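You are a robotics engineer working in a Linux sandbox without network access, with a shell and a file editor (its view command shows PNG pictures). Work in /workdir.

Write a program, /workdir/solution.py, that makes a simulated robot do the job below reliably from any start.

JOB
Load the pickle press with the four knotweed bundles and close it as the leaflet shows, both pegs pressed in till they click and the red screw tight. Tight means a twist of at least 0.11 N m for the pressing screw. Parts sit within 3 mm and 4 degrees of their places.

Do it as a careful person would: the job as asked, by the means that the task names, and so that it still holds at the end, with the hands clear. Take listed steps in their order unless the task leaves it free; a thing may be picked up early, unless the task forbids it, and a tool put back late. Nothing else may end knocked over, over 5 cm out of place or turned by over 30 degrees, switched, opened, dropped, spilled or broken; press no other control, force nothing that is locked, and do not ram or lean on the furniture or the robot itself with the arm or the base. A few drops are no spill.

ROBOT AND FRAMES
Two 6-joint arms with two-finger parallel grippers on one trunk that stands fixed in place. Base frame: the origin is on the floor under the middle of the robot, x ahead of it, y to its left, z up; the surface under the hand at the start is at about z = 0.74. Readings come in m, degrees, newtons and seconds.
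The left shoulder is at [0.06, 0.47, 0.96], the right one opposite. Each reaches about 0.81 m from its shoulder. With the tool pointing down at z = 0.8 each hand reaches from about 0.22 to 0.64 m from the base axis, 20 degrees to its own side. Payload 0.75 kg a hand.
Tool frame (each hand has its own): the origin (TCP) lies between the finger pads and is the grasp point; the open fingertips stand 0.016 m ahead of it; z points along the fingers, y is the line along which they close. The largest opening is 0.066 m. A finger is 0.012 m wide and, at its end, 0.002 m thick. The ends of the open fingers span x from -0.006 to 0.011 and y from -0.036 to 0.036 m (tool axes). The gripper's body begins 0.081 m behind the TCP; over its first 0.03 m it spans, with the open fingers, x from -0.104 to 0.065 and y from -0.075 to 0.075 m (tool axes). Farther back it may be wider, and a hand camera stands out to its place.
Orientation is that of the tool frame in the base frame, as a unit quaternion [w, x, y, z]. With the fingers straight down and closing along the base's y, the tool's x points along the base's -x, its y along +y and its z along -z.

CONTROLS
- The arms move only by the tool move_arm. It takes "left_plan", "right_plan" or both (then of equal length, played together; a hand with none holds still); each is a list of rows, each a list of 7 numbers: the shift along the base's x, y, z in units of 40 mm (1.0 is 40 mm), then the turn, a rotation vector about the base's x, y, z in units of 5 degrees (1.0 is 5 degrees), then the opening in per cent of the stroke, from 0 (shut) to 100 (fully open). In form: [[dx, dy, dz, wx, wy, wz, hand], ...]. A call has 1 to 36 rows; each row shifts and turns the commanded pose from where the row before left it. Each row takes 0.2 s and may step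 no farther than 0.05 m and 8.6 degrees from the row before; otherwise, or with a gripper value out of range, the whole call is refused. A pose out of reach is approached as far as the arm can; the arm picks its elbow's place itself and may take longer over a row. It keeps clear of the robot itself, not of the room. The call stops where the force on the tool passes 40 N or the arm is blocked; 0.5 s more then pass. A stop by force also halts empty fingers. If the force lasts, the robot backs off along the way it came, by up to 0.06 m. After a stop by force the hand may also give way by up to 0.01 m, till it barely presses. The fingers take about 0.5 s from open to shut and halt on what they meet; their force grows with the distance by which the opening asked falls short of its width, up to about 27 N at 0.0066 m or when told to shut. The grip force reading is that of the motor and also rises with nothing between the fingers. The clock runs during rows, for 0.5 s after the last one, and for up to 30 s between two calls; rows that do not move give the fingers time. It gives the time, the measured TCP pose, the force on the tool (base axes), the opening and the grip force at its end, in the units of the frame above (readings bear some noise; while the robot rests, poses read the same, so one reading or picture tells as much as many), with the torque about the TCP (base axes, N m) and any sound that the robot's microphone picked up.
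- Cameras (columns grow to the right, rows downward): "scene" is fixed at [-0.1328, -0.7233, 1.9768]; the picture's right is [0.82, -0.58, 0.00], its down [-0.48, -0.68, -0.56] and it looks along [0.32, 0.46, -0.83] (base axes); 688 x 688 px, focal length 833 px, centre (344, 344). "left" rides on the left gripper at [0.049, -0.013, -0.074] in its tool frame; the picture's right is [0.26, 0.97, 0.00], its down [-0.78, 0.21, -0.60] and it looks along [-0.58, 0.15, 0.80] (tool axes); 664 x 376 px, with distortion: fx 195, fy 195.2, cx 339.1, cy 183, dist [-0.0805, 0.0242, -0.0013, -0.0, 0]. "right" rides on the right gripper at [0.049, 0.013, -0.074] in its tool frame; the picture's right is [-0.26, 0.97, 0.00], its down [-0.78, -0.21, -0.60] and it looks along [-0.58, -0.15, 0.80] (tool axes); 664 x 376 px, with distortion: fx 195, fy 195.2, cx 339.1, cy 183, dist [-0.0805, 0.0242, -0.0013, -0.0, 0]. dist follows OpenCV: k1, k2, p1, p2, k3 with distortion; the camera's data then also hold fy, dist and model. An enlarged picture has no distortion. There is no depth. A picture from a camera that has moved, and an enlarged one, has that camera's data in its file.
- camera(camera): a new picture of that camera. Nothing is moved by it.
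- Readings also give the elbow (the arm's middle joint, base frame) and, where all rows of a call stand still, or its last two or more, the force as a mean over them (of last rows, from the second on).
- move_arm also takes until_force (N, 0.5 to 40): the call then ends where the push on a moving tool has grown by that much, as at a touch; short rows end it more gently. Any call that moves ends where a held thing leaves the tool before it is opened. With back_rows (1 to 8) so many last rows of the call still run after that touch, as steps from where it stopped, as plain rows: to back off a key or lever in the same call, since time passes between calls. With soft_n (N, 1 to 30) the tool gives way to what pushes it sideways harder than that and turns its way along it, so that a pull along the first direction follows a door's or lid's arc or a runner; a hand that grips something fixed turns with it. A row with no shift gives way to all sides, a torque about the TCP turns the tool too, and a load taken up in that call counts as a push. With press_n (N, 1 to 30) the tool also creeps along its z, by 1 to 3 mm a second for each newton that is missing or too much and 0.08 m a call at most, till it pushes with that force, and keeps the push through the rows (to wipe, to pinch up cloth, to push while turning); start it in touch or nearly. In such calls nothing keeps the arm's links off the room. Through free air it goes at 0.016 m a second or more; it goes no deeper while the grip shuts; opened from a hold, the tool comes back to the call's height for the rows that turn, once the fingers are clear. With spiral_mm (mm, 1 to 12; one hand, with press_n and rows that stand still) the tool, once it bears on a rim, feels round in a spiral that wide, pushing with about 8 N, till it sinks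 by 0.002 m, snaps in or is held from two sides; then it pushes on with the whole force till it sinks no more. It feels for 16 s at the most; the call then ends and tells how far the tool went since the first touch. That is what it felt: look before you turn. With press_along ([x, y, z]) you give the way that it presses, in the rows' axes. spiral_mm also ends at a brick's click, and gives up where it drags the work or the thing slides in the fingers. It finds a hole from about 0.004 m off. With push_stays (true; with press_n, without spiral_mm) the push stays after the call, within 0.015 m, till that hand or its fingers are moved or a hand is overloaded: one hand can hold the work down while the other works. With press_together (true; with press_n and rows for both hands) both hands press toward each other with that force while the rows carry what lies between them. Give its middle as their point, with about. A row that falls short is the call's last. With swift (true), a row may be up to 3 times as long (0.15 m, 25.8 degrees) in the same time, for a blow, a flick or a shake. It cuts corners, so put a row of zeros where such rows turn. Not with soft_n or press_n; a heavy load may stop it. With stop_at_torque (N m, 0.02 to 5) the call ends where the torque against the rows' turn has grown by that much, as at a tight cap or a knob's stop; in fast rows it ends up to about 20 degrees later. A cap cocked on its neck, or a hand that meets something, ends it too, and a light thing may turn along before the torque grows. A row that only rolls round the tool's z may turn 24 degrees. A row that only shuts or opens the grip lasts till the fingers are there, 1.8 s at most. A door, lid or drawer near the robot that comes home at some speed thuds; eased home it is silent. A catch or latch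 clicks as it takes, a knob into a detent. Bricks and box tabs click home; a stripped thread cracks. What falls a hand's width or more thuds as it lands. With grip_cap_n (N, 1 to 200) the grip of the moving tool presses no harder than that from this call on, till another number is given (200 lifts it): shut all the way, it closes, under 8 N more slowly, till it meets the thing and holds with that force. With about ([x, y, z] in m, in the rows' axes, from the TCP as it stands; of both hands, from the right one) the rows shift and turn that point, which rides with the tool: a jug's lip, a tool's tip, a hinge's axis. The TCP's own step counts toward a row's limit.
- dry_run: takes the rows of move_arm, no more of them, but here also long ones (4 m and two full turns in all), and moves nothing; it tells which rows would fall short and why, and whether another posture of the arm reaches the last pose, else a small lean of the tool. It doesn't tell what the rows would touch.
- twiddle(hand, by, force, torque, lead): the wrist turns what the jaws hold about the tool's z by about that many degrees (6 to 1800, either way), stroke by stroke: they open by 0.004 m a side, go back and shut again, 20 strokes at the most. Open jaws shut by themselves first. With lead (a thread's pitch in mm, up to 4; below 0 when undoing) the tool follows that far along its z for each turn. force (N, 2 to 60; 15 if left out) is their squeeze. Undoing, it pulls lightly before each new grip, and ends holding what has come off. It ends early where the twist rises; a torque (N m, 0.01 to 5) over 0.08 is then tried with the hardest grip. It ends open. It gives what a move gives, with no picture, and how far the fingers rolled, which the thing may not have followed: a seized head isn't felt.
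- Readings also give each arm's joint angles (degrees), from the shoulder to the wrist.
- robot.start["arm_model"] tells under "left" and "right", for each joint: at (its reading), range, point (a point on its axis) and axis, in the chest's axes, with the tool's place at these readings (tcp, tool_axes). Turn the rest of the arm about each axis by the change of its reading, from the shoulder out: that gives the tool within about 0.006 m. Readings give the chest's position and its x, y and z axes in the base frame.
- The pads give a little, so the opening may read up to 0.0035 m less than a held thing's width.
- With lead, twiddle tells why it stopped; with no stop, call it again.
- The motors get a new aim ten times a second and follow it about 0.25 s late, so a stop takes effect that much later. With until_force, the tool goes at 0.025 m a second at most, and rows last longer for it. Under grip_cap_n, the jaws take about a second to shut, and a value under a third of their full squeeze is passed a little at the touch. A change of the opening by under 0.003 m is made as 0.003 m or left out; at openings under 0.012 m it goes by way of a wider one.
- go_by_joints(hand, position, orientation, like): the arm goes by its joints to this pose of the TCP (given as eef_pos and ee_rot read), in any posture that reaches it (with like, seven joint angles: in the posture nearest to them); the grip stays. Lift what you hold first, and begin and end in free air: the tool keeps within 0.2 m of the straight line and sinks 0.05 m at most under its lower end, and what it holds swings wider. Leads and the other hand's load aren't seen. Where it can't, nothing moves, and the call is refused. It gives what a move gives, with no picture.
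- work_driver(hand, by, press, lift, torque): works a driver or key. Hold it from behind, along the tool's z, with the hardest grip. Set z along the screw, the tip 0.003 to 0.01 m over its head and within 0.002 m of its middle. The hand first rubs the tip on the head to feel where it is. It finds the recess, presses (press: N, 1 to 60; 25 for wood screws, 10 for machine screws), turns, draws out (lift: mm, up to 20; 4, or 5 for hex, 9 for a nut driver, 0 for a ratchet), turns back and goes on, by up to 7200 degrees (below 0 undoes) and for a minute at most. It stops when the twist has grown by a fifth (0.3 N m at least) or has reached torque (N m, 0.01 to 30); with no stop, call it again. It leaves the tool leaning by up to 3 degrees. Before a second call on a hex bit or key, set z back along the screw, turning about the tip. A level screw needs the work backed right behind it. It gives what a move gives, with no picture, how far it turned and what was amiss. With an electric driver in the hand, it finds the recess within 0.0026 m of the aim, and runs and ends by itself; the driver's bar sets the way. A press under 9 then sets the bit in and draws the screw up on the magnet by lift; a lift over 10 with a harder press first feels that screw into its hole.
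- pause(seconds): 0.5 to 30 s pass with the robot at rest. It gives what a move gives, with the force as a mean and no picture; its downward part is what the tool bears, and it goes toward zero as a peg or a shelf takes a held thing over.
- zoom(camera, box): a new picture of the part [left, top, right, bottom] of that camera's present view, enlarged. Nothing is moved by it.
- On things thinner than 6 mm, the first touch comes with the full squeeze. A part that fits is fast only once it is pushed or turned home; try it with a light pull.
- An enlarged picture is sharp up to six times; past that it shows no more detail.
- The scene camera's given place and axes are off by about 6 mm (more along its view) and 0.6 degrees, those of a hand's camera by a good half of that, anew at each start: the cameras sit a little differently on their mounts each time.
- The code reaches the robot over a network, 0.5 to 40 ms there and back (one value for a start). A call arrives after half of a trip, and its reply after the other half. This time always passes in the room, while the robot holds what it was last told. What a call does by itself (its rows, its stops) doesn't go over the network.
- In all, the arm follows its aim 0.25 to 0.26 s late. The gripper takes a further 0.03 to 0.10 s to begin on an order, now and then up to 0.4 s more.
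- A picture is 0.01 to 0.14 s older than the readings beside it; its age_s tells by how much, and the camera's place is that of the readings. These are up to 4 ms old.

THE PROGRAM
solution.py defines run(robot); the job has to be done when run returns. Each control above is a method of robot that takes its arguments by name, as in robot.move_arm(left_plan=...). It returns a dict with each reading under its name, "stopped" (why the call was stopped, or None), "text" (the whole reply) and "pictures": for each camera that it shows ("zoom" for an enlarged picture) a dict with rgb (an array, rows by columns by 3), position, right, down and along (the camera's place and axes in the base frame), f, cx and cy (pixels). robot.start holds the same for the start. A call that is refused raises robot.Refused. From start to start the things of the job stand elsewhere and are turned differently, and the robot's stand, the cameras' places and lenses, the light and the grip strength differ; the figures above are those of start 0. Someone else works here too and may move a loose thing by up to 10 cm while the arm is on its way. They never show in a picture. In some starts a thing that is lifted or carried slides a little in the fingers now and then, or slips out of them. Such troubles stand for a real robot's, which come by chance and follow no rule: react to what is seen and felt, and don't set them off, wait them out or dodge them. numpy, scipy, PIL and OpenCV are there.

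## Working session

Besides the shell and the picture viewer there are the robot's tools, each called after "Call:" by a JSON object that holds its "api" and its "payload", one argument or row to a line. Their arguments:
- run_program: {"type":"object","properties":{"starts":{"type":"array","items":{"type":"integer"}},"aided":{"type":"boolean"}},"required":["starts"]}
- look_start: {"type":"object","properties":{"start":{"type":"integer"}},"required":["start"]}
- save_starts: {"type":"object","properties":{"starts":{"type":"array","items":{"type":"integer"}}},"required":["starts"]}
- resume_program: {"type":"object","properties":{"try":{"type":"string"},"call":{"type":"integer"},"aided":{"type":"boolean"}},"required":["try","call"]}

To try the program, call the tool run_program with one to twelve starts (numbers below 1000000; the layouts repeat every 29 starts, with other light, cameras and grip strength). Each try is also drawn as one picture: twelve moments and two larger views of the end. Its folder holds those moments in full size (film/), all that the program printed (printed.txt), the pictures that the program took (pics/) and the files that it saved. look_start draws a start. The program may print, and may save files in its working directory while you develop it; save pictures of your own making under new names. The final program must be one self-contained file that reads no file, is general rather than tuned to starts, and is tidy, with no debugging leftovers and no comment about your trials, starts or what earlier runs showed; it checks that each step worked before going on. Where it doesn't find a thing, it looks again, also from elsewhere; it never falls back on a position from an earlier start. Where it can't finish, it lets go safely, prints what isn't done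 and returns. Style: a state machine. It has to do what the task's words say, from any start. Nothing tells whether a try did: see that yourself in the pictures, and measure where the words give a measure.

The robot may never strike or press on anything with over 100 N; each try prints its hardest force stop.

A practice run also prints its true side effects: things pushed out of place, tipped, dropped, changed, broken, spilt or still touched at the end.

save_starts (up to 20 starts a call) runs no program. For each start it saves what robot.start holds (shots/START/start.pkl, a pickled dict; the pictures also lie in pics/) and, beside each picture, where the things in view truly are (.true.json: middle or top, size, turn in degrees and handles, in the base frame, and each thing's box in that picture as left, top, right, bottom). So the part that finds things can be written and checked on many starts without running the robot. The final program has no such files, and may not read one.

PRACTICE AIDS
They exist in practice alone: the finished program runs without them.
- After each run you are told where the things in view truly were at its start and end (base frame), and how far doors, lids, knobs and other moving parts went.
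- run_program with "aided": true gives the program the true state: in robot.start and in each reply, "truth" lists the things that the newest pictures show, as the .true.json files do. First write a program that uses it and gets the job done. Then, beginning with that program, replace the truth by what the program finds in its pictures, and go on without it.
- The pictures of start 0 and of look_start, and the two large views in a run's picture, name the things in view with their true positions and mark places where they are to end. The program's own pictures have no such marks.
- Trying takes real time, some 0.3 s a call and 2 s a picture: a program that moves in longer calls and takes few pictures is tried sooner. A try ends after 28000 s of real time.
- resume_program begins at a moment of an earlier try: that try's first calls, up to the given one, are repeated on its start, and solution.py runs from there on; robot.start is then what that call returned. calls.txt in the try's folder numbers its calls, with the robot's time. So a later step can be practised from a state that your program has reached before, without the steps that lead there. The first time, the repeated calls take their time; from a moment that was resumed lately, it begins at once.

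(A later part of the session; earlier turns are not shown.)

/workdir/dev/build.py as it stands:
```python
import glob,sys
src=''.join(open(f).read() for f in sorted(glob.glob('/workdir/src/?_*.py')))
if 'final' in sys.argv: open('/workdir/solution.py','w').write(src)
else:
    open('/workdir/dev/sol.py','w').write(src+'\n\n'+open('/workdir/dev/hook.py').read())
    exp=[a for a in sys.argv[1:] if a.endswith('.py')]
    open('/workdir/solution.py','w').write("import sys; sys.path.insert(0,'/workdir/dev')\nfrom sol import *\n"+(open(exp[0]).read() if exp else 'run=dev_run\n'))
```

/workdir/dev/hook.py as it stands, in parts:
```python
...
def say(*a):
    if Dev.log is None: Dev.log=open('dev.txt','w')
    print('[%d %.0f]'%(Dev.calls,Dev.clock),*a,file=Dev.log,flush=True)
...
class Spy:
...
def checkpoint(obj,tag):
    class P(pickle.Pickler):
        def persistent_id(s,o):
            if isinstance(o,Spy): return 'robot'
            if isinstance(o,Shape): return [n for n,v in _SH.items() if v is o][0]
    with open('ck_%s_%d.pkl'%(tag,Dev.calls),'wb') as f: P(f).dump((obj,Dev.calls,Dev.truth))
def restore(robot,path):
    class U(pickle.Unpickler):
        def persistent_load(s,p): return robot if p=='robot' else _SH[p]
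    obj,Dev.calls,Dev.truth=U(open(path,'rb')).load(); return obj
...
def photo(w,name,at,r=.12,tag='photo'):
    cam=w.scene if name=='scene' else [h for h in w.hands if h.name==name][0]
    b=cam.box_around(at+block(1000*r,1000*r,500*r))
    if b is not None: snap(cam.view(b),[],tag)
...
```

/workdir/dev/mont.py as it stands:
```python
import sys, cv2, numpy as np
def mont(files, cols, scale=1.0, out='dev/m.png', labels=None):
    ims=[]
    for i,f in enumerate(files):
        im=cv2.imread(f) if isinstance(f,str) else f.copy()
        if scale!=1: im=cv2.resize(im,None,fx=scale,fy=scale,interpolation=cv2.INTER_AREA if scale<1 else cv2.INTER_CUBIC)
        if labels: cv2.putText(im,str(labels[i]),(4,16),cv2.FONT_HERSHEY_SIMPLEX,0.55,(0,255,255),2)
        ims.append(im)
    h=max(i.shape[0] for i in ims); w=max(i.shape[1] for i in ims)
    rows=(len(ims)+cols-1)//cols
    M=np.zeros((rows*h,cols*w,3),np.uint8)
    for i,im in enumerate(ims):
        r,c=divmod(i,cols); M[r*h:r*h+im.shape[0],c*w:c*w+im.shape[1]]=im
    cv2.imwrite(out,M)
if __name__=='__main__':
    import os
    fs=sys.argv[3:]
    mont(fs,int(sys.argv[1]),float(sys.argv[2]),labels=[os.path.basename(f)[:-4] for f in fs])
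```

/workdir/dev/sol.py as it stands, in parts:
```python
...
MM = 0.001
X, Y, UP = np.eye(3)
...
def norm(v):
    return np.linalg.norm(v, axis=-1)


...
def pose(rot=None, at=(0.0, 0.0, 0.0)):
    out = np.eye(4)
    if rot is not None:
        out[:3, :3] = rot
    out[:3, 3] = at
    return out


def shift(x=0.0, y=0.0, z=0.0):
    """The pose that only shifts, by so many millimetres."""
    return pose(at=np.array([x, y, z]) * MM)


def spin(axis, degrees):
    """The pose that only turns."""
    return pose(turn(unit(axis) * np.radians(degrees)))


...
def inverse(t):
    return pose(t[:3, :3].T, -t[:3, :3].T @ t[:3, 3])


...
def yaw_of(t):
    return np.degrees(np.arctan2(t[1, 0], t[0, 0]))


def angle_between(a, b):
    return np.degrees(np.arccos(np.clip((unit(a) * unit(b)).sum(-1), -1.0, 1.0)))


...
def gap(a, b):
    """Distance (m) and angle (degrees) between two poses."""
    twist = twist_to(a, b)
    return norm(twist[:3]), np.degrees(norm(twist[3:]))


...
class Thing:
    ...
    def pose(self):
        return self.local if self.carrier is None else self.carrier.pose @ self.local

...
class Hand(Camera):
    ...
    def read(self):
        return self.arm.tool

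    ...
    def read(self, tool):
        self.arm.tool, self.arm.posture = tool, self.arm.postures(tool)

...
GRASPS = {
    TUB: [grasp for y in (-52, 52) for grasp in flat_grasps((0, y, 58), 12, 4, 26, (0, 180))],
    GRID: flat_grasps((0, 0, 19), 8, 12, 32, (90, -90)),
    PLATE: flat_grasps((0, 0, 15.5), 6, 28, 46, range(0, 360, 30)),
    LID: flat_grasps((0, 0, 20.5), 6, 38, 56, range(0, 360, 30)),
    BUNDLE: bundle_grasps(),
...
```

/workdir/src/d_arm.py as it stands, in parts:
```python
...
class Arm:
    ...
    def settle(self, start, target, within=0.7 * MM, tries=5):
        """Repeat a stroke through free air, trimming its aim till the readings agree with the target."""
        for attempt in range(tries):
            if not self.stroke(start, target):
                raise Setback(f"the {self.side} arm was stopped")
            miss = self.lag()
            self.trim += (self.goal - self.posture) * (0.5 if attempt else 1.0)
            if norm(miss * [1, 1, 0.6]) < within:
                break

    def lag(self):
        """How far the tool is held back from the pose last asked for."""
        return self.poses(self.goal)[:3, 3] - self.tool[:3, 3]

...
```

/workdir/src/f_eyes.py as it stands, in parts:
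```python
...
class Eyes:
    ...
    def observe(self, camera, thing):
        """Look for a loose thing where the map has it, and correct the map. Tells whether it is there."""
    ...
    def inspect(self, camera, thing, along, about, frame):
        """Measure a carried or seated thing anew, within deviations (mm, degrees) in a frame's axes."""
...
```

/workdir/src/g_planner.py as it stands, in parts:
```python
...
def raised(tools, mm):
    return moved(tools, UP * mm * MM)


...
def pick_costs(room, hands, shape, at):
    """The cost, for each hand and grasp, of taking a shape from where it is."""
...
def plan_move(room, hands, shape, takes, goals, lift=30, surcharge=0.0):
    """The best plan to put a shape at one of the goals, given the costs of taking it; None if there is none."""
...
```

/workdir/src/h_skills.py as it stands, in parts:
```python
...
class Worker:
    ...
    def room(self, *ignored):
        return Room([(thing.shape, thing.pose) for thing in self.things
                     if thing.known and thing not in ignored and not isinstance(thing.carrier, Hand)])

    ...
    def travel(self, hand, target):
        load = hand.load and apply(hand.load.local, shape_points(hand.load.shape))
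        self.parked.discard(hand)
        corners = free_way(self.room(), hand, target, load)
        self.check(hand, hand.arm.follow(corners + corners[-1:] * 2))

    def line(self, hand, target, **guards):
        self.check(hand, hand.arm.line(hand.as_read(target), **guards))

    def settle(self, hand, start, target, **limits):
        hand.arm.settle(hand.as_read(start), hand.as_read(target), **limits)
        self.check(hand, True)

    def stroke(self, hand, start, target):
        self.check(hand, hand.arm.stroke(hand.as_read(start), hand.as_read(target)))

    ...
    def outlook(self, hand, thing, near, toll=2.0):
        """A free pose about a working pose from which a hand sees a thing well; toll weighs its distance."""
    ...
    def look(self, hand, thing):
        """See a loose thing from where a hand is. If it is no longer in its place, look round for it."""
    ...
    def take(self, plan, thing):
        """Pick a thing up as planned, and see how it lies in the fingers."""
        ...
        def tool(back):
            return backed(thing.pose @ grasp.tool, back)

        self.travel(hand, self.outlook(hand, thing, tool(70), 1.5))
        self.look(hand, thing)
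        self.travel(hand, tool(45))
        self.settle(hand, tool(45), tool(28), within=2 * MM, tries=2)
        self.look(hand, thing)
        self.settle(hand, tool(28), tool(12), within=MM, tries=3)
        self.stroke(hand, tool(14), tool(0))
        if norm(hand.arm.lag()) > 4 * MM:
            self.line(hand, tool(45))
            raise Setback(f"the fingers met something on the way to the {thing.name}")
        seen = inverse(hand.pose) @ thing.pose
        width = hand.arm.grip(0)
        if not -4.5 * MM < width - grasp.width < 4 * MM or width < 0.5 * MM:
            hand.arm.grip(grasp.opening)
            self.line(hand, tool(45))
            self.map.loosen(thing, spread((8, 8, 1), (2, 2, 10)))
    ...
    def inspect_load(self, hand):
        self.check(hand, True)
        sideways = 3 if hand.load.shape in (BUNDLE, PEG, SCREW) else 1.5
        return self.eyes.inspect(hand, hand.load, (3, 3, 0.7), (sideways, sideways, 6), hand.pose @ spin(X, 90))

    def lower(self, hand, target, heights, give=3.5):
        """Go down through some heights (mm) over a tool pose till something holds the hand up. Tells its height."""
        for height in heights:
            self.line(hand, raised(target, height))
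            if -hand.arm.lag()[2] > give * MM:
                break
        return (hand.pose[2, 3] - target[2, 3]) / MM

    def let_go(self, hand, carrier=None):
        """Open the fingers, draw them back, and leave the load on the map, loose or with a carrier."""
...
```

```bash
cd /workdir && ls runs/017_start4 runs/017_start4/v; ls runs/001*/ runs/001*/pics | head -40; cat shots/4/pics/000_scene.true.json | head -60
```

```text
runs/017_start4:
calls.txt
ck_found_36.pkl
ck_grid_95.pkl
ck_tub_59.pkl
dev.txt
film
film.png
pics
printed.txt
solution.py
v

runs/017_start4/v:
0016_scene_leaflet.jpg
0017_scene_bboard.jpg
0018_scene_pboard.jpg
0019_scene_tub.jpg
0020_scene_lid.jpg
0021_scene_grid.jpg
0022_scene_grid.jpg
0023_scene_plate.jpg
0024_scene_screw.jpg
0025_scene_bundle0.jpg
0026_scene_bundle1.jpg
0027_scene_bundle2.jpg
0028_scene_bundle3.jpg
0029_scene_peg0.jpg
0030_scene_peg0.jpg
0031_scene_peg0.jpg
0032_scene_peg0.jpg
0033_scene_peg0.jpg
0034_scene_peg0.jpg
0035_scene_peg0.jpg
0036_scene_peg0.jpg
0039_left_tub.jpg
0043_left_tub.jpg
0048_left_tub.jpg
0049_photo.jpg
0051_left_tub.jpg
0059_left_tub.jpg
0063_left_grid.jpg
0067_left_grid.jpg
0072_left_grid.jpg
0074_left_grid.jpg
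0075_left_tub.jpg
0079_left_grid.jpg
0080_left_tub.jpg
0094_left_tub.jpg
0095_left_grid.jpg
{"time_s": 0.0, "things": [{"name": "pickle press tub", "centre": [0.409, 0.067, 0.773], "size": [0.216, 0.108, 0.066], "yaw": -143.0, "tilt": 0, "foot_top_z": [0.74, 0.806], "box": [222, 305, 349, 398]}, {"name": "drain grid", "centre": [0.391, 0.267, 0.761], "size": [0.156, 0.096, 0.026], "yaw": 0.0, "tilt": 0, "foot_top_z": [0.748, 0.774], "box": [187, 422, 308, 515]}, {"name": "knotweed bundle", "centre": [0.306, 0.415, 0.762], "size": [0.03, 0.088, 0.027], "yaw": 11.0, "tilt": 0, "foot_top_z": [0.748, 0.775], "box": [235, 545, 273, 617]}, {"name": "knotweed bundle", "centre": [0.364, 0.394, 0.762], "size": [0.03, 0.088, 0.027], "yaw": -2.0, "tilt": 0, "foot_top_z": [0.748, 0.775], "box": [198, 517, 248, 585]}, {"name": "knotweed bundle", "centre": [0.418, 0.39, 0.762], "size": [0.03, 0.088, 0.027], "yaw": 1.0, "tilt": 0, "foot_top_z": [0.748, 0.775], "box": [166, 500, 214, 566]}, {"name": "knotweed bundle", "centre": [0.507, 0.439, 0.761], "size": [0.03, 0.088, 0.027], "yaw": 131.0, "tilt": 11, "foot_top_z": [0.739, 0.783], "box": [83, 520, 150, 562]}, {"name": "pressing plate", "centre": [0.368, -0.116, 0.758], "size": [0.156, 0.096, 0.021], "yaw": 2.0, "tilt": 0, "foot_top_z": [0.748, 0.769], "box": [365, 268, 406, 317]}, {"name": "pickle press lid", "centre": [0.387, -0.248, 0.761], "size": [0.216, 0.108, 0.027], "yaw": 3.0, "tilt": 0, "foot_top_z": [0.748, 0.775], "box": [337, 197, 430, 261]}, {"name": "locking peg", "centre": [0.348, -0.361, 0.758], "size": [0.02, 0.02, 0.031], "yaw": -87.0, "tilt": 90, "foot_top_z": [0.748, 0.768], "box": [405, 186, 417, 202]}, {"name": "locking peg", "centre": [0.539, -0.077, 0.75], "size": [0.02, 0.02, 0.031], "yaw": -104.0, "tilt": 90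, "foot_top_z": [0.74, 0.76], "box": [251, 265, 267, 281]}, {"name": "pressing screw", "centre": [0.337, -0.459, 0.753], "size": [0.056, 0.026, 0.049], "yaw": 33.0, "tilt": 90, "foot_top_z": [0.74, 0.766], "box": [417, 152, 444, 175]}, {"name": "pickle press board", "centre": [0.386, -0.232, 0.754], "size": [0.32, 0.23, 0.028], "yaw": -87.0, "tilt": 0, "foot_top_z": [0.74, 0.768], "box": [287, 169, 450, 321]}, {"name": "knotweed bundle board", "centre": [0.391, 0.329, 0.744], "size": [0.25, 0.22, 0.008], "yaw": -90.0, "tilt": 0, "foot_top_z": [0.74, 0.748], "box": [119, 408, 331, 619]}, {"name": "pickle press leaflet", "centre": [0.679, 0.041, 0.873], "size": [0.42, 0.193, 0.265], "yaw": -89.0, "tilt": 0, "foot_top_z": [0.74, 1.005], "box": [0, 95, 250, 416]}]}ls: cannot access 'runs/001*/': No such file or directory
ls: cannot access 'runs/001*/pics': No such file or directory
```

```bash
cd /workdir && ls pics | head -30; ls runs/003_start8/pics runs/004_start8/pics runs/006_start29/pics | head -80; cat runs/017_start4/calls.txt | head -20
```

```text
runs/003_start8/pics:
000_left.json
000_left.png
000_right.json
000_right.png
000_scene.json
000_scene.png
001_zoom.json
001_zoom.png
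002_zoom.json
002_zoom.png
003_zoom.json
003_zoom.png
004_zoom.json
004_zoom.png
005_zoom.json
005_zoom.png
006_zoom.json
006_zoom.png
007_zoom.json
007_zoom.png
008_zoom.json
008_zoom.png
009_zoom.json
009_zoom.png
010_zoom.json
010_zoom.png

runs/004_start8/pics:
000_left.json
000_left.png
000_right.json
000_right.png
000_scene.json
000_scene.png

runs/006_start29/pics:
000_left.json
000_left.png
000_right.json
000_right.png
000_scene.json
000_scene.png
003_scene.json
003_scene.png
004_zoom.json
004_zoom.png
005_zoom.json
005_zoom.png
006_zoom.json
006_zoom.png
007_zoom.json
007_zoom.png
008_zoom.json
008_zoom.png
009_zoom.json
009_zoom.png
010_zoom.json
010_zoom.png
011_zoom.json
011_zoom.png
012_zoom.json
012_zoom.png
013_zoom.json
013_zoom.png
014_zoom.json
014_zoom.png
015_zoom.json
015_zoom.png
016_zoom.json
016_zoom.png
020_left.json
020_left.png
021_right.json
021_right.png
023_left.json
023_left.png
024_zoom.json
024_zoom.png
028_right.json
1 0.9 s move_arm
2 1.0 s zoom
3 2.1 s move_arm
4 2.1 s zoom
5 3.1 s move_arm
6 3.1 s zoom
7 4.3 s move_arm
8 4.3 s zoom
9 8.1 s move_arm
10 11.8 s move_arm
11 11.8 s zoom
12 11.9 s zoom
13 11.9 s zoom
14 11.9 s zoom
15 12.0 s zoom
16 12.7 s zoom
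17 13.3 s zoom
18 14.4 s zoom
19 17.8 s zoom
20 19.2 s zoom
```

```bash
cd /workdir && python3 dev/mont.py 4 0.5 runs/003_start8/pics/0*_zoom.png
```

```text
(no output)
```

View /workdir/dev/m.png

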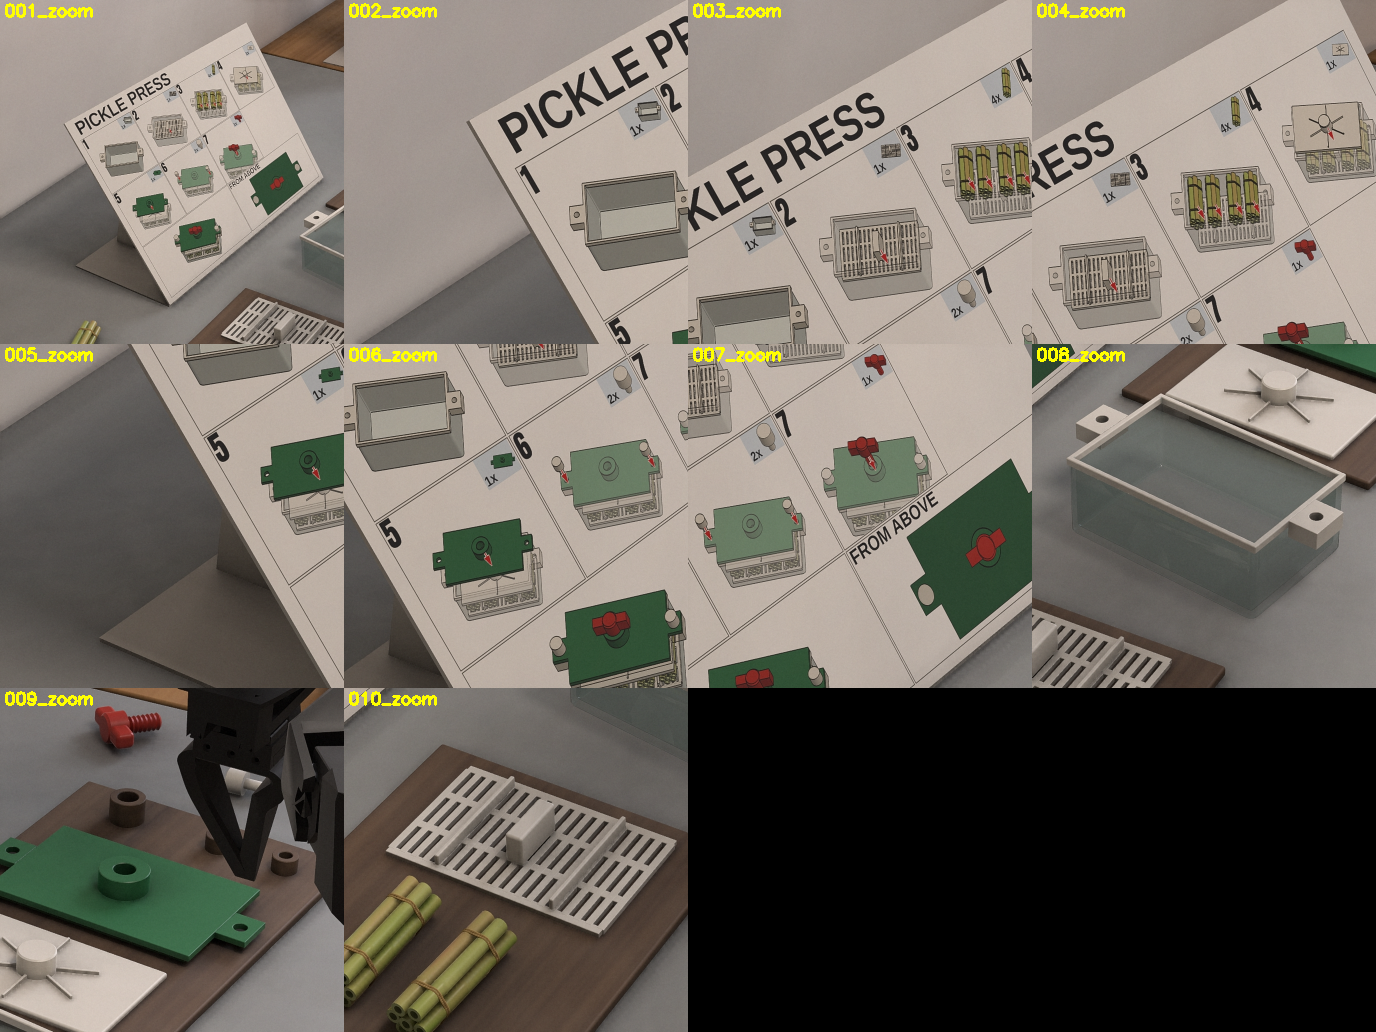

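```bash
cd /workdir && python3 - <<'E'
import re
p='src/d_arm.py'; s=open(p).read()
s=s.replace('''            miss = self.lag()
            self.trim += (self.goal - self.posture) * (0.5 if attempt else 1.0)
            if norm(miss * [1, 1, 0.6]) < within:
                break
''','''            if norm(self.lag() * [1, 1, 0.5]) < within and gap(self.tool, target)[1] < 1:
                break
            self.trim += (self.goal - self.posture) * (0.6 if attempt else 1.0)
''')
open(p,'w').write(s)
p='src/h_skills.py'; s=open(p).read()
s=s.replace('''        self.settle(hand, tool(28), tool(12), within=MM, tries=3)
        self.stroke(hand, tool(14), tool(0))
''','''        self.settle(hand, tool(32), tool(18), within=MM, tries=4)
        self.line(hand, tool(0))
''')
open(p,'w').write(s)
E
cat > dev/x2.py <<'E'
def rel(w,tub,t):
    T=inverse(tub.pose)@t.pose
    return '%s yaw %.1f tilt %.1f'%((T[:3,3]*1000).round(1),(yaw_of(T)+90)%180-90,angle_between(T[:3,2],UP))
def insert(w,t,seats,entry,surcharge=None):
    tub=w.N['tub']; room=w.room(t)
    sur=np.array([g.cost for g in GRASPS[t.shape]])
    p=plan_move(room,w.hands,t.shape,pick_costs(room,w.hands,t.shape,t.pose),tub.pose@seats,entry+20,sur)
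    if p is None: say('NO PLAN',t.name); return False
    h=p.hand; seat=inverse(tub.pose)@p.goal
    w.take(p,t); w.inspect_load(h); photo(w,h.name,t.pose[:3,3],.08)
    tgt=lambda mm=0: raised(tub.pose@seat@inverse(t.local),mm)
    w.travel(h,w.outlook(h,tub,tgt(entry+12))); w.inspect_load(h); w.look(h,tub)
    w.travel(h,tgt(entry+20)); w.settle(h,tgt(entry+20),tgt(entry+6),tries=2); w.inspect_load(h); say(w.eyes.observe(h,tub))
    w.settle(h,tgt(entry+20),tgt(entry+6))
    say(w.lower(h,tgt(),[x for x in (44,32,20,10,4) if x<entry]+[0,-3])); say('held',rel(w,tub,t)); w.inspect_load(h); say('held',rel(w,tub,t)); photo(w,h.name,t.pose[:3,3],.08)
    w.let_go(h,tub)
    w.travel(h,w.outlook(h,t,h.pose)); w.look(h,tub); w.eyes.inspect(h,t,(3,3,2),(2,2,4),tub.pose); say('PLACED',t.name,rel(w,tub,t))
    return True
def run(robot):
    robot=Spy(robot); w=restore(robot,'/workdir/runs/017_start4/ck_grid_95.pkl'); w.N=N={t.name:t for t in w.things}
    left=[N['bundle%d'%i] for i in (3,1,0,2)]
    for x in (60.5,-60.5,23,-23):
        seats=np.array([shift(x,0,21.2)@spin(UP,a) for a in(0,180)])
        for t in left:
            if insert(w,t,seats,60): left.remove(t); break
        checkpoint(w,'b%d'%x)
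E
python3 dev/build.py dev/x2.py
```

```text
(no output)
```

Call:
{"api": "resume_program", "payload": {
  "try": "017_start4",
  "call": 95,
  "aided": true
}}

```text
start 4: the program crashed; ended at 193 s after 46 calls; force stops 0; side effects: none; picture: runs/018_start4/film.png
truly, at the start (base frame, m): pickle press tub middle [0.409, 0.067, 0.773], turned -143.0 degrees; drain grid middle [0.391, 0.267, 0.761], turned 0.0 degrees; knotweed bundle middle [0.306, 0.415, 0.762], turned 11.0 degrees; knotweed bundle middle [0.364, 0.394, 0.762], turned -2.0 degrees; knotweed bundle middle [0.418, 0.39, 0.762], turned 1.0 degrees; knotweed bundle middle [0.507, 0.439, 0.761], turned 131.0 degrees; pressing plate middle [0.368, -0.116, 0.758], turned 2.0 degrees; pickle press lid middle [0.387, -0.248, 0.761], turned 3.0 degrees; locking peg middle [0.348, -0.361, 0.758], turned -87.0 degrees; locking peg middle [0.539, -0.077, 0.75], turned -104.0 degrees; pressing screw middle [0.337, -0.459, 0.753], turned 33.0 degrees; pickle press board middle [0.386, -0.232, 0.754], turned -87.0 degrees; knotweed bundle board middle [0.391, 0.329, 0.744], turned -90.0 degrees; pickle press leaflet middle [0.679, 0.041, 0.873], turned -89.0 degrees
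truly, at the end (base frame, m): pickle press tub middle [0.361, 0.053, 0.773], turned -161.0 degrees; drain grid middle [0.359, 0.054, 0.757], turned -161.0 degrees; knotweed bundle middle [0.306, 0.415, 0.762], turned 11.0 degrees; knotweed bundle middle [0.364, 0.394, 0.762], turned -2.0 degrees; knotweed bundle middle [0.413, 0.077, 0.762], turned -160.0 degrees; knotweed bundle middle [0.507, 0.439, 0.761], turned 131.0 degrees; pressing plate middle [0.368, -0.116, 0.758], turned 2.0 degrees; pickle press lid middle [0.387, -0.248, 0.761], turned 3.0 degrees; locking peg middle [0.348, -0.361, 0.758], turned -87.0 degrees; locking peg middle [0.539, -0.077, 0.75], turned -104.0 degrees; pressing screw middle [0.337, -0.459, 0.753], turned 33.0 degrees; pickle press leaflet middle [0.679, 0.041, 0.873], turned -89.0 degrees; pickle press board middle [0.386, -0.232, 0.754], turned -87.0 degrees; knotweed bundle board middle [0.391, 0.329, 0.744], turned -90.0 degrees
Traceback (most recent call last):
  File "solution.py", line 27, in run
    if insert(w,t,seats,60): left.remove(t); break
       ~~~~~~^^^^^^^^^^^^^^
  File "solution.py", line 19, in insert
    w.travel(h,w.outlook(h,t,h.pose)); w.look(h,tub); w.eyes.inspect(h,t,(3,3,2),(2,2,4),tub.pose); say('PLACED',t.name,rel(w,tub,t))
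                                       ~~~~~~^^^^^^^
  File "/workdir/dev/sol.py", line 1297, in look
    raise Setback(f"the {thing.name} is not where it was")
sol.Setback: the tub is not where it was
```

```bash
cd /workdir && cat runs/018_start4/dev.txt | cut -c1-170; python3 dev/mont.py 3 0.7 runs/018_start4/v/*.jpg
```

```text
[96 130] grip left 36.0 -> 35.9 0.1
[97 137] travel left [0.46 0.39 0.83] q [-10.  40.  69.  -2.  88. -98.] bias [0.6 2.1 0.  0.4 1.  2.3]
[98 137]  measure left bundle3 span 17/4 match 0.77 shown 1.00 surp 1.0 [2.5 2.3 2.6 0.7 0.  0. ] err [2.6 2.  2.3] yaw 0.2
[99 138] travel left [0.45 0.39 0.81] q [-10.  40.  73.  -2.  84. -99.] bias [-1.4  0.5 -2.5 -0.2  0.9  2.2]
[101 143] settle left lag [0.9 0.7 0.8] trim [ 0.5 -0.1 -0.3 -0.8 -0.3  0.6]
[102 143]  measure left bundle3 span 4/2 match 0.75 shown 1.00 surp 1.2 [-1.   0.5 -1.4  0.1 -0.  -0.1] err [-0.5  0.2 -1.7] yaw 0.0
[105 149] settle left lag [-0.5  0.  -1.2] trim [ 0.4 -0.5 -1.1 -0.5  0.3  0.3]
[106 151] line left [424.6 391.8 773.1] lag [-0.5  0.7 -1. ] F [ 1.2 -0.3  2.2] w 35.9
[107 152] grip left 0.0 -> 25.4 32.9
[108 154] line left [425.  390.5 796.3] lag [-0.6  1.3  1.4] F [ 0.8 -0.1 -4. ] w 25.4
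[108 154] TOOK bundle3 left yaw lean roll 90 0 -29 cost 3.8
[109 154]  measure left bundle3 span 8/15 match 0.73 shown 0.70 surp 1.8 [-0.8  2.6 -0.1 -7.3 -0.1  2.6] err [ 0.   2.3 -0.4] yaw 3.1
[109 154] inhand True [-3.3  0.5  1.5 -0.1  7.7  1.3]
[111 161] travel left [0.4  0.11 0.96] q [-56.  60.  77.  29.  60.   6.] bias [-0.8  0.3 -1.4 -0.3  1.   2.3]
[112 161]  measure left bundle3 span 8/15 match 0.79 shown 0.70 surp 3.1 [ 4.3 -2.  -6.  -8.7 -3.1 -5. ] err [ 3.2 -7.8 -3.5] yaw -2.0
[112 161] inhand True [-5.7  0.8  8.8 -0.  -2.8  1.5]
[113 161]  measure left tub span 22/4 match 0.82 shown 0.91 surp 1.6 [-5.1 -0.3  3.   1.2  0.9 -0.1] err [-3.7 -1.4  2.5] yaw 0.4
[114 163] travel left [0.41 0.07 0.86] q [-59.  38.  61.  31.  69.  -0.] bias [ 0.4  3.8 -4.1 -1.2  0.1  2.3]
[116 167] settle left lag [0.6 1.2 1.6] trim [-0.3 -0.1 -0.7  1.2  0.3 -1.1]
[117 167]  measure left bundle3 span 8/15 match 0.86 shown 0.68 surp 1.0 [ 1.1 -0.3 -0.4  1.2 -0.4  1.3] err [ 6.3 -4.1 -7.6] yaw -1.8
[117 167] inhand True [-6.5  1.3  9.6 -0.8 -1.3  0.9]
[118 167]  measure left tub span 7/2 match 0.80 shown 0.07 surp 1.1 [-1.7 -0.4 -2.   0.1 -0.1  0. ] err [-0.8 -1.7 -2.3] yaw 0.4
[118 167] False
[123 177] settle left lag [-0.7 -0.1 -1.1] trim [-0.4  0.  -0.4  1.4  0.  -1.4]
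[124 179] line left [406.3  70.1 823.6] lag [ 0.8  0.9 -0.2] F [-0.4  0.9  0.9] w 25.4
[125 180] line left [406.7  69.7 812.3] lag [ 0.4  1.3 -0.9] F [ 0.7 -0.5  1.6] w 25.4
[126 182] line left [405.8  71.3 799.2] lag [ 1.3 -0.3  0.2] F [ 0.1 -0.6  2. ] w 25.4
[127 183] line left [405.8  71.  789.4] lag [ 1.3 -0.   0. ] F [-0.3 -0.2  1.3] w 25.4
[128 185] line left [406.   71.  782.8] lag [ 1.1 -0.   0.6] F [ 0.6 -1.2  2.1] w 25.4
[129 186] line left [405.7  71.1 779.6] lag [ 1.4 -0.1 -0.2] F [ 0.8 -0.8  1.7] w 25.4
[130 188] line left [405.2  71.7 774. ] lag [ 1.9 -0.7  2.4] F [-1.5  1.3  1.5] w 25.4
[130 188] -5.443406829430453
[130 188] held [58.9  1.3 15.7] yaw -0.1 tilt 0.3
[131 188]  measure left bundle3 span 8/15 match 0.85 shown 0.34 surp 0.2 [-0.   0.3 -0.2  0.5  0.3  0.5] err [ 6.1 -3.8 -8.1] yaw -1.3
[131 188] inhand True [-6.2  1.3  9.8 -0.7 -0.6  0.7]
[131 188] held [59.7  0.8 16. ] yaw 0.4 tilt 0.7
[133 189] grip left 32.3 -> 32.4 0.1
[134 191] line left [386.1  63.1 811.5] lag [ 0.4 -0.3  2.6] F [ 3.7 -7.  -3.7] w 32.4
[135 193] travel left [0.4  0.03 0.84] q [-63.  31.  50.  31.  71.  -1.] bias [ 0.4  3.8 -4.1 -1.2  0.1  2.3]
[136 193]  measure left tub span 8/2 match 0.56 shown 0.08 surp 1.7 [-1.6 -2.5 -1.  -0.8  0.2  0.5] err [-0.6 -3.7 -1.3] yaw 0.8
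[141 193] cands [] t 84
```

View /workdir/dev/m.png

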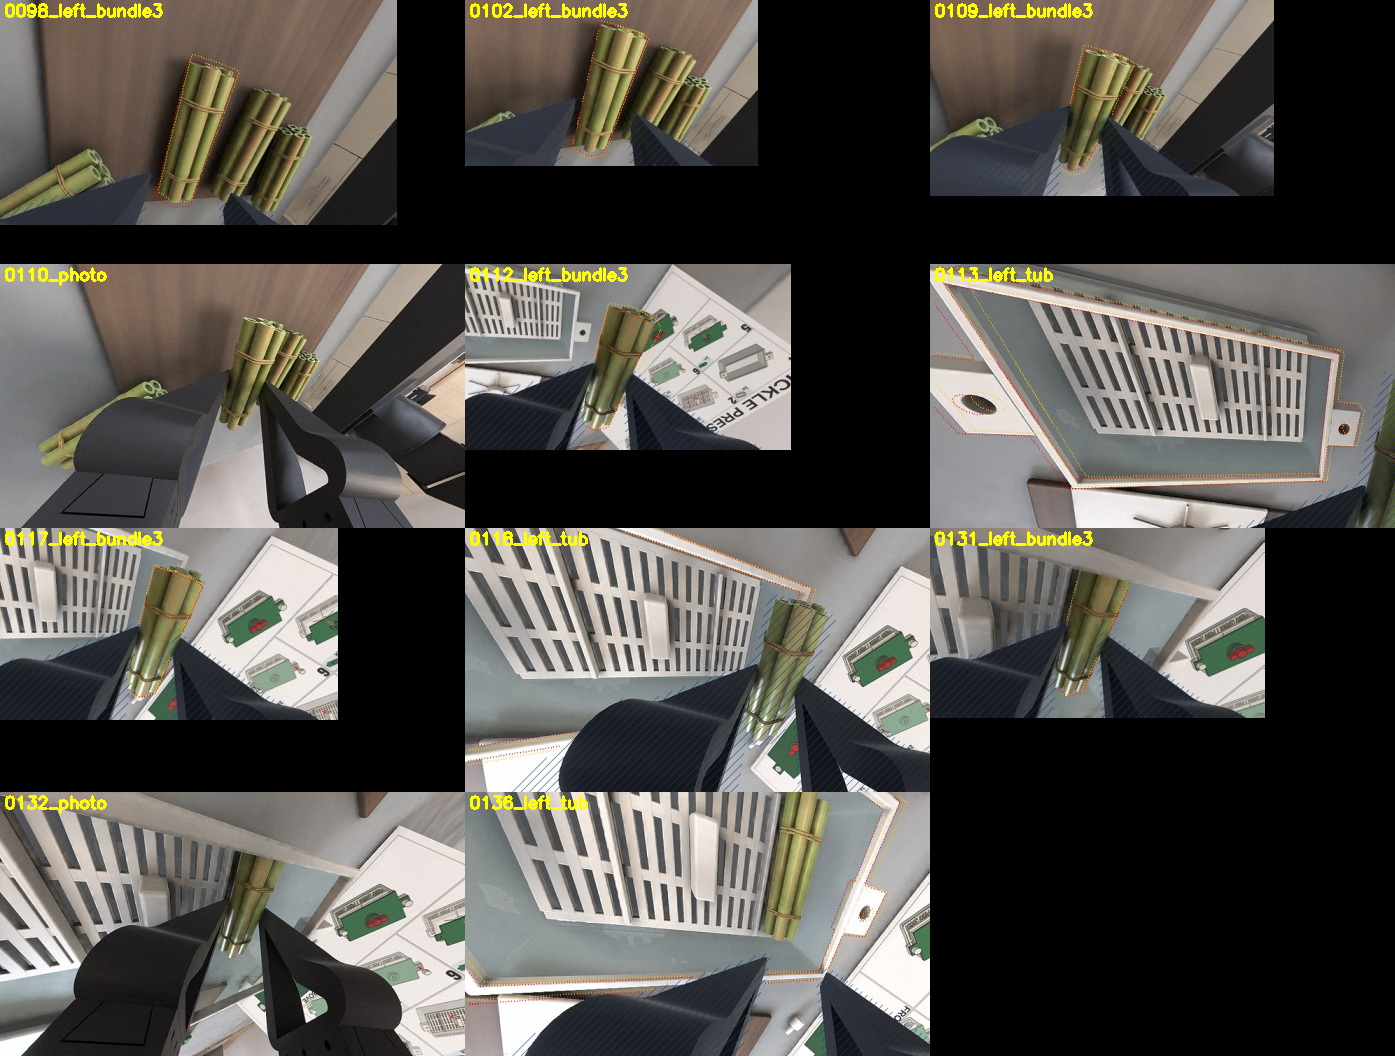

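```bash
cd /workdir && ls runs/018_start4/pics | grep png | tr '\n' ' '; cat dev/shapefit.py; python3 - <<'E'
import cv2,glob
fs=sorted(glob.glob('/workdir/runs/018_start4/pics/*zoom.png'))
print(len(fs), cv2.imread(fs[0]).shape)
E
```

```text
115_zoom.png 119_zoom.png 123_zoom.png 132_zoom.png 133_zoom.png 135_zoom.png 136_zoom.png 141_zoom.png 142_zoom.png 157_zoom.png 158_zoom.png 162_zoom.png 163_zoom.png 164_zoom.png 165_zoom.png 166_zoom.png 167_zoom.png import sys; sys.path.insert(0,'/workdir/dev')
from eng0 import *
import pickle, inspect
from mont import mont
Ls=[pickle.load(open(f'runs/{r}/log.pkl','rb')) for r in('006_start29','008_start11')]
def shapefit(fn,obs,free):
    par={k:v.default for k,v in inspect.signature(fn).parameters.items()}
    for it in range(6):
        rows=[];rs=[];ws=[]
        for i,(v,T) in enumerate(obs):
            sh=fn(**par); D,q,rms,_=fit([(v,sh,T)],sig=(.005,.01),reaches=(6,4,3) if it<2 else (3,2)); T=D@T; obs[i]=(v,T)
            P,n,hole=v.outline(sh,T,2); off,st=v.edges(sh,P,n,hole,6 if it<3 else 3); uv=v.pix(P)
            J=np.zeros((len(P),len(free)+6*len(obs)))
            for j,k in enumerate(free):
                P2,n2,h2=v.outline(fn(**{**par,k:par[k]+.3}),T,0.7); uv2=v.pix(P2)
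                d=np.linalg.norm(uv[:,None]-uv2[None],axis=2)+5*(n@n2.T<.9); m=d.argmin(1)
                J[:,j]=((uv2[m]-uv)*n).sum(1)/.3*(d.min(1)<4)
            g=v.jac(P,n)@v.pose[:3,:3].T; X=apply(v.pose,P)-T[:3,3]
            J[:,len(free)+6*i:len(free)+6*i+6]=np.column_stack([g,np.cross(X,g)])*np.r_[[.005]*3,[.01]*3]
            rows.append(J); rs.append(off); ws.append(np.clip(st/.12,0,1))
        J,r,w=np.vstack(rows),np.concatenate(rs),np.concatenate(ws); x=np.zeros(J.shape[1])
        for sc in (4,2,1.5,1):
            ww=w/(1+((r-J@x)/sc)**2); x=np.linalg.solve(J.T@(J*ww[:,None])+np.diag(np.r_[[1.]*len(free),[30.]*6*len(obs)]),J.T@(ww*r))
        for j,k in enumerate(free): par[k]+=x[j]
    print(fn.__name__,{k:round(float(par[k]),2) for k in free},q,rms)
    return [draw(v,[(fn(**par),T)]) for v,T in obs]
ims=[]
for name,fn,free in (('tub',tub,['rim','lug','hole','lw','w']),('grid',grid,['z0','z1']),('plate',plate,['t','hy']),('lid',lid,['z0','z1','hole','bh']),('peg',peg,['r','h','rs','L']),('screw',screw,['rs','h','r','wt','w0','w1'])):
    obs=[]
    for L in Ls:
        ts=[t for t in L[0]['truth'] if name in t['name']]
        for t,e in zip(ts,[l for l in L if name in l['tag']]):
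            v=View(e['pic']); T=truth_pose(t); sh=fn()
            d,_=slide([(v,sh,T)],200); z=apply(inverse(v.pose),T[:3,3])[2]
            T=moved(T,v.pose[:3,:2]@d*z/v.f); D,q,rms,_=fit([(v,sh,T)],sig=(.005,.01)); 
            if q>.3: obs.append((v,D@T))
    o=shapefit(fn,obs,free); ims.append(o[-1])
mont(ims,3,.9)
17 (377, 664, 3)
```

```bash
cd /workdir && python3 - <<'E'
import cv2,numpy as np
ims=[cv2.imread('/workdir/runs/018_start4/pics/%d_zoom.png'%i) for i in (115,119,133,135)]
ims=[cv2.resize(i,None,fx=1.1,fy=1.1,interpolation=cv2.INTER_CUBIC) for i in ims]
cv2.imwrite('dev/m.png',np.vstack([np.hstack(ims[:2]),np.hstack(ims[2:])]))
E
```

```text
(no output)
```

View /workdir/dev/m.png

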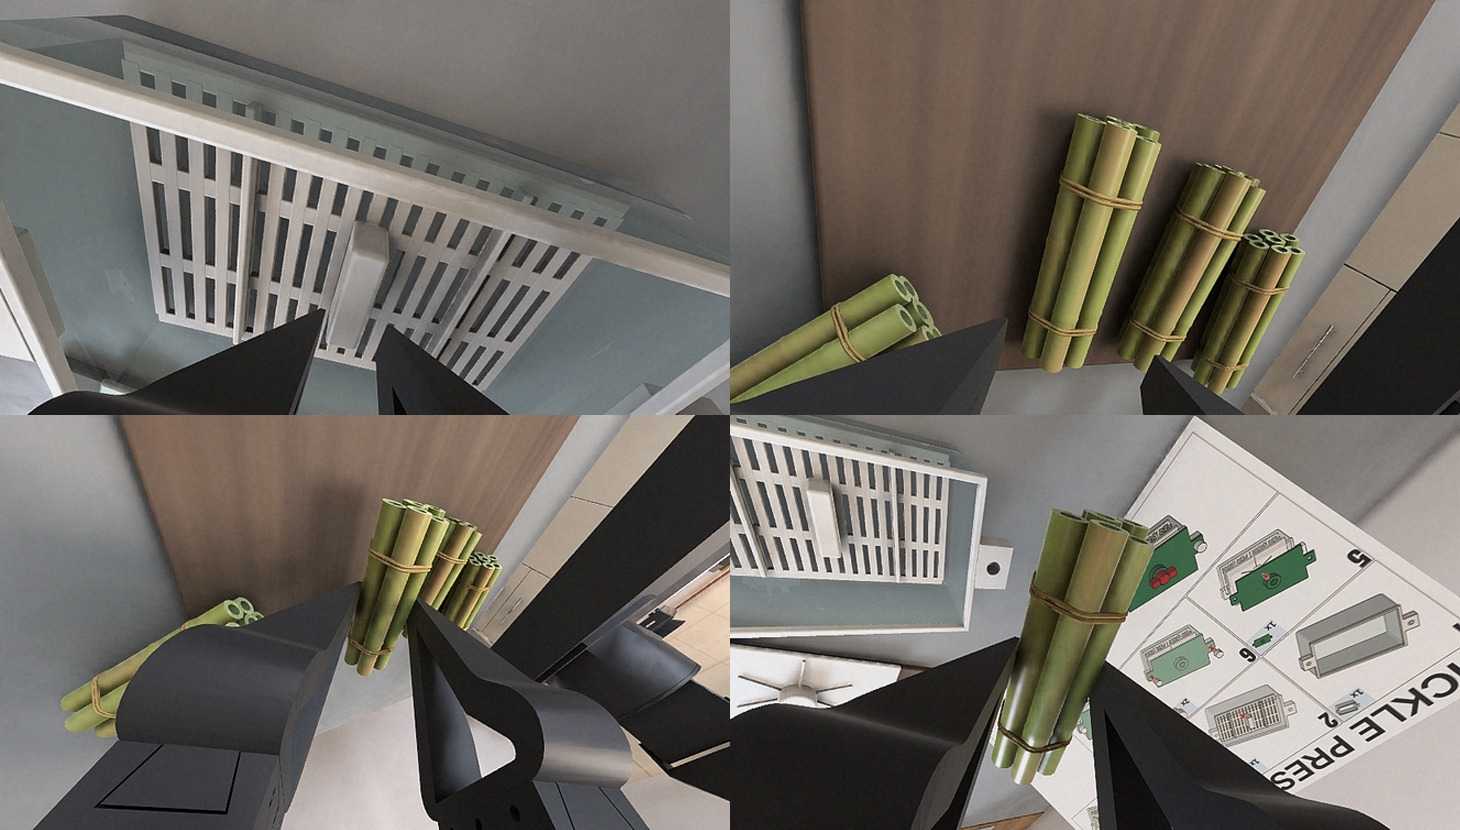

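```bash
cd /workdir && ls runs/017_start4/pics | grep png | tr '\n' ' '; python3 - <<'E'
import cv2,numpy as np,glob,json
fs=sorted(glob.glob('/workdir/runs/017_start4/pics/*zoom.png'))
sel=[f for f in fs if cv2.imread(f).shape[0]==688]
print([f[-12:-9] for f in sel])
ims=[cv2.imread(f)[120:568,120:568] for f in sel[14:18]]
fs=sorted(glob.glob('/workdir/runs/016_start1/pics/*zoom.png'))
sel=[f for f in fs if cv2.imread(f).shape[0]==688]
print(len(sel))
ims+=[cv2.imread(f)[120:568,120:568] for f in sel[14:16]]
cv2.imwrite('dev/m.png',np.vstack([np.hstack(ims[:3]),np.hstack(ims[3:])]))
E
```

```text
000_left.png 000_right.png 000_scene.png 002_zoom.png 004_zoom.png 006_zoom.png 008_zoom.png 012_zoom.png 013_zoom.png 014_zoom.png 015_zoom.png 016_zoom.png 017_zoom.png 018_zoom.png 020_zoom.png 021_zoom.png 022_zoom.png 024_zoom.png 025_zoom.png 026_zoom.png 027_zoom.png 029_zoom.png 030_zoom.png 031_zoom.png 032_zoom.png 033_zoom.png 035_zoom.png 036_zoom.png 037_zoom.png 038_zoom.png 039_zoom.png 040_zoom.png 041_zoom.png 045_zoom.png 050_zoom.png 056_zoom.png 057_zoom.png 059_zoom.png 069_zoom.png 075_zoom.png 080_zoom.png 086_zoom.png 089_zoom.png 090_zoom.png 095_zoom.png 096_zoom.png 113_zoom.png 114_zoom.png ['012', '013', '014', '015', '016', '017', '018', '020', '021', '022', '024', '025', '026', '027', '029', '030', '031', '032', '033', '035', '036', '037', '038', '039', '040', '041', '057']
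22
```

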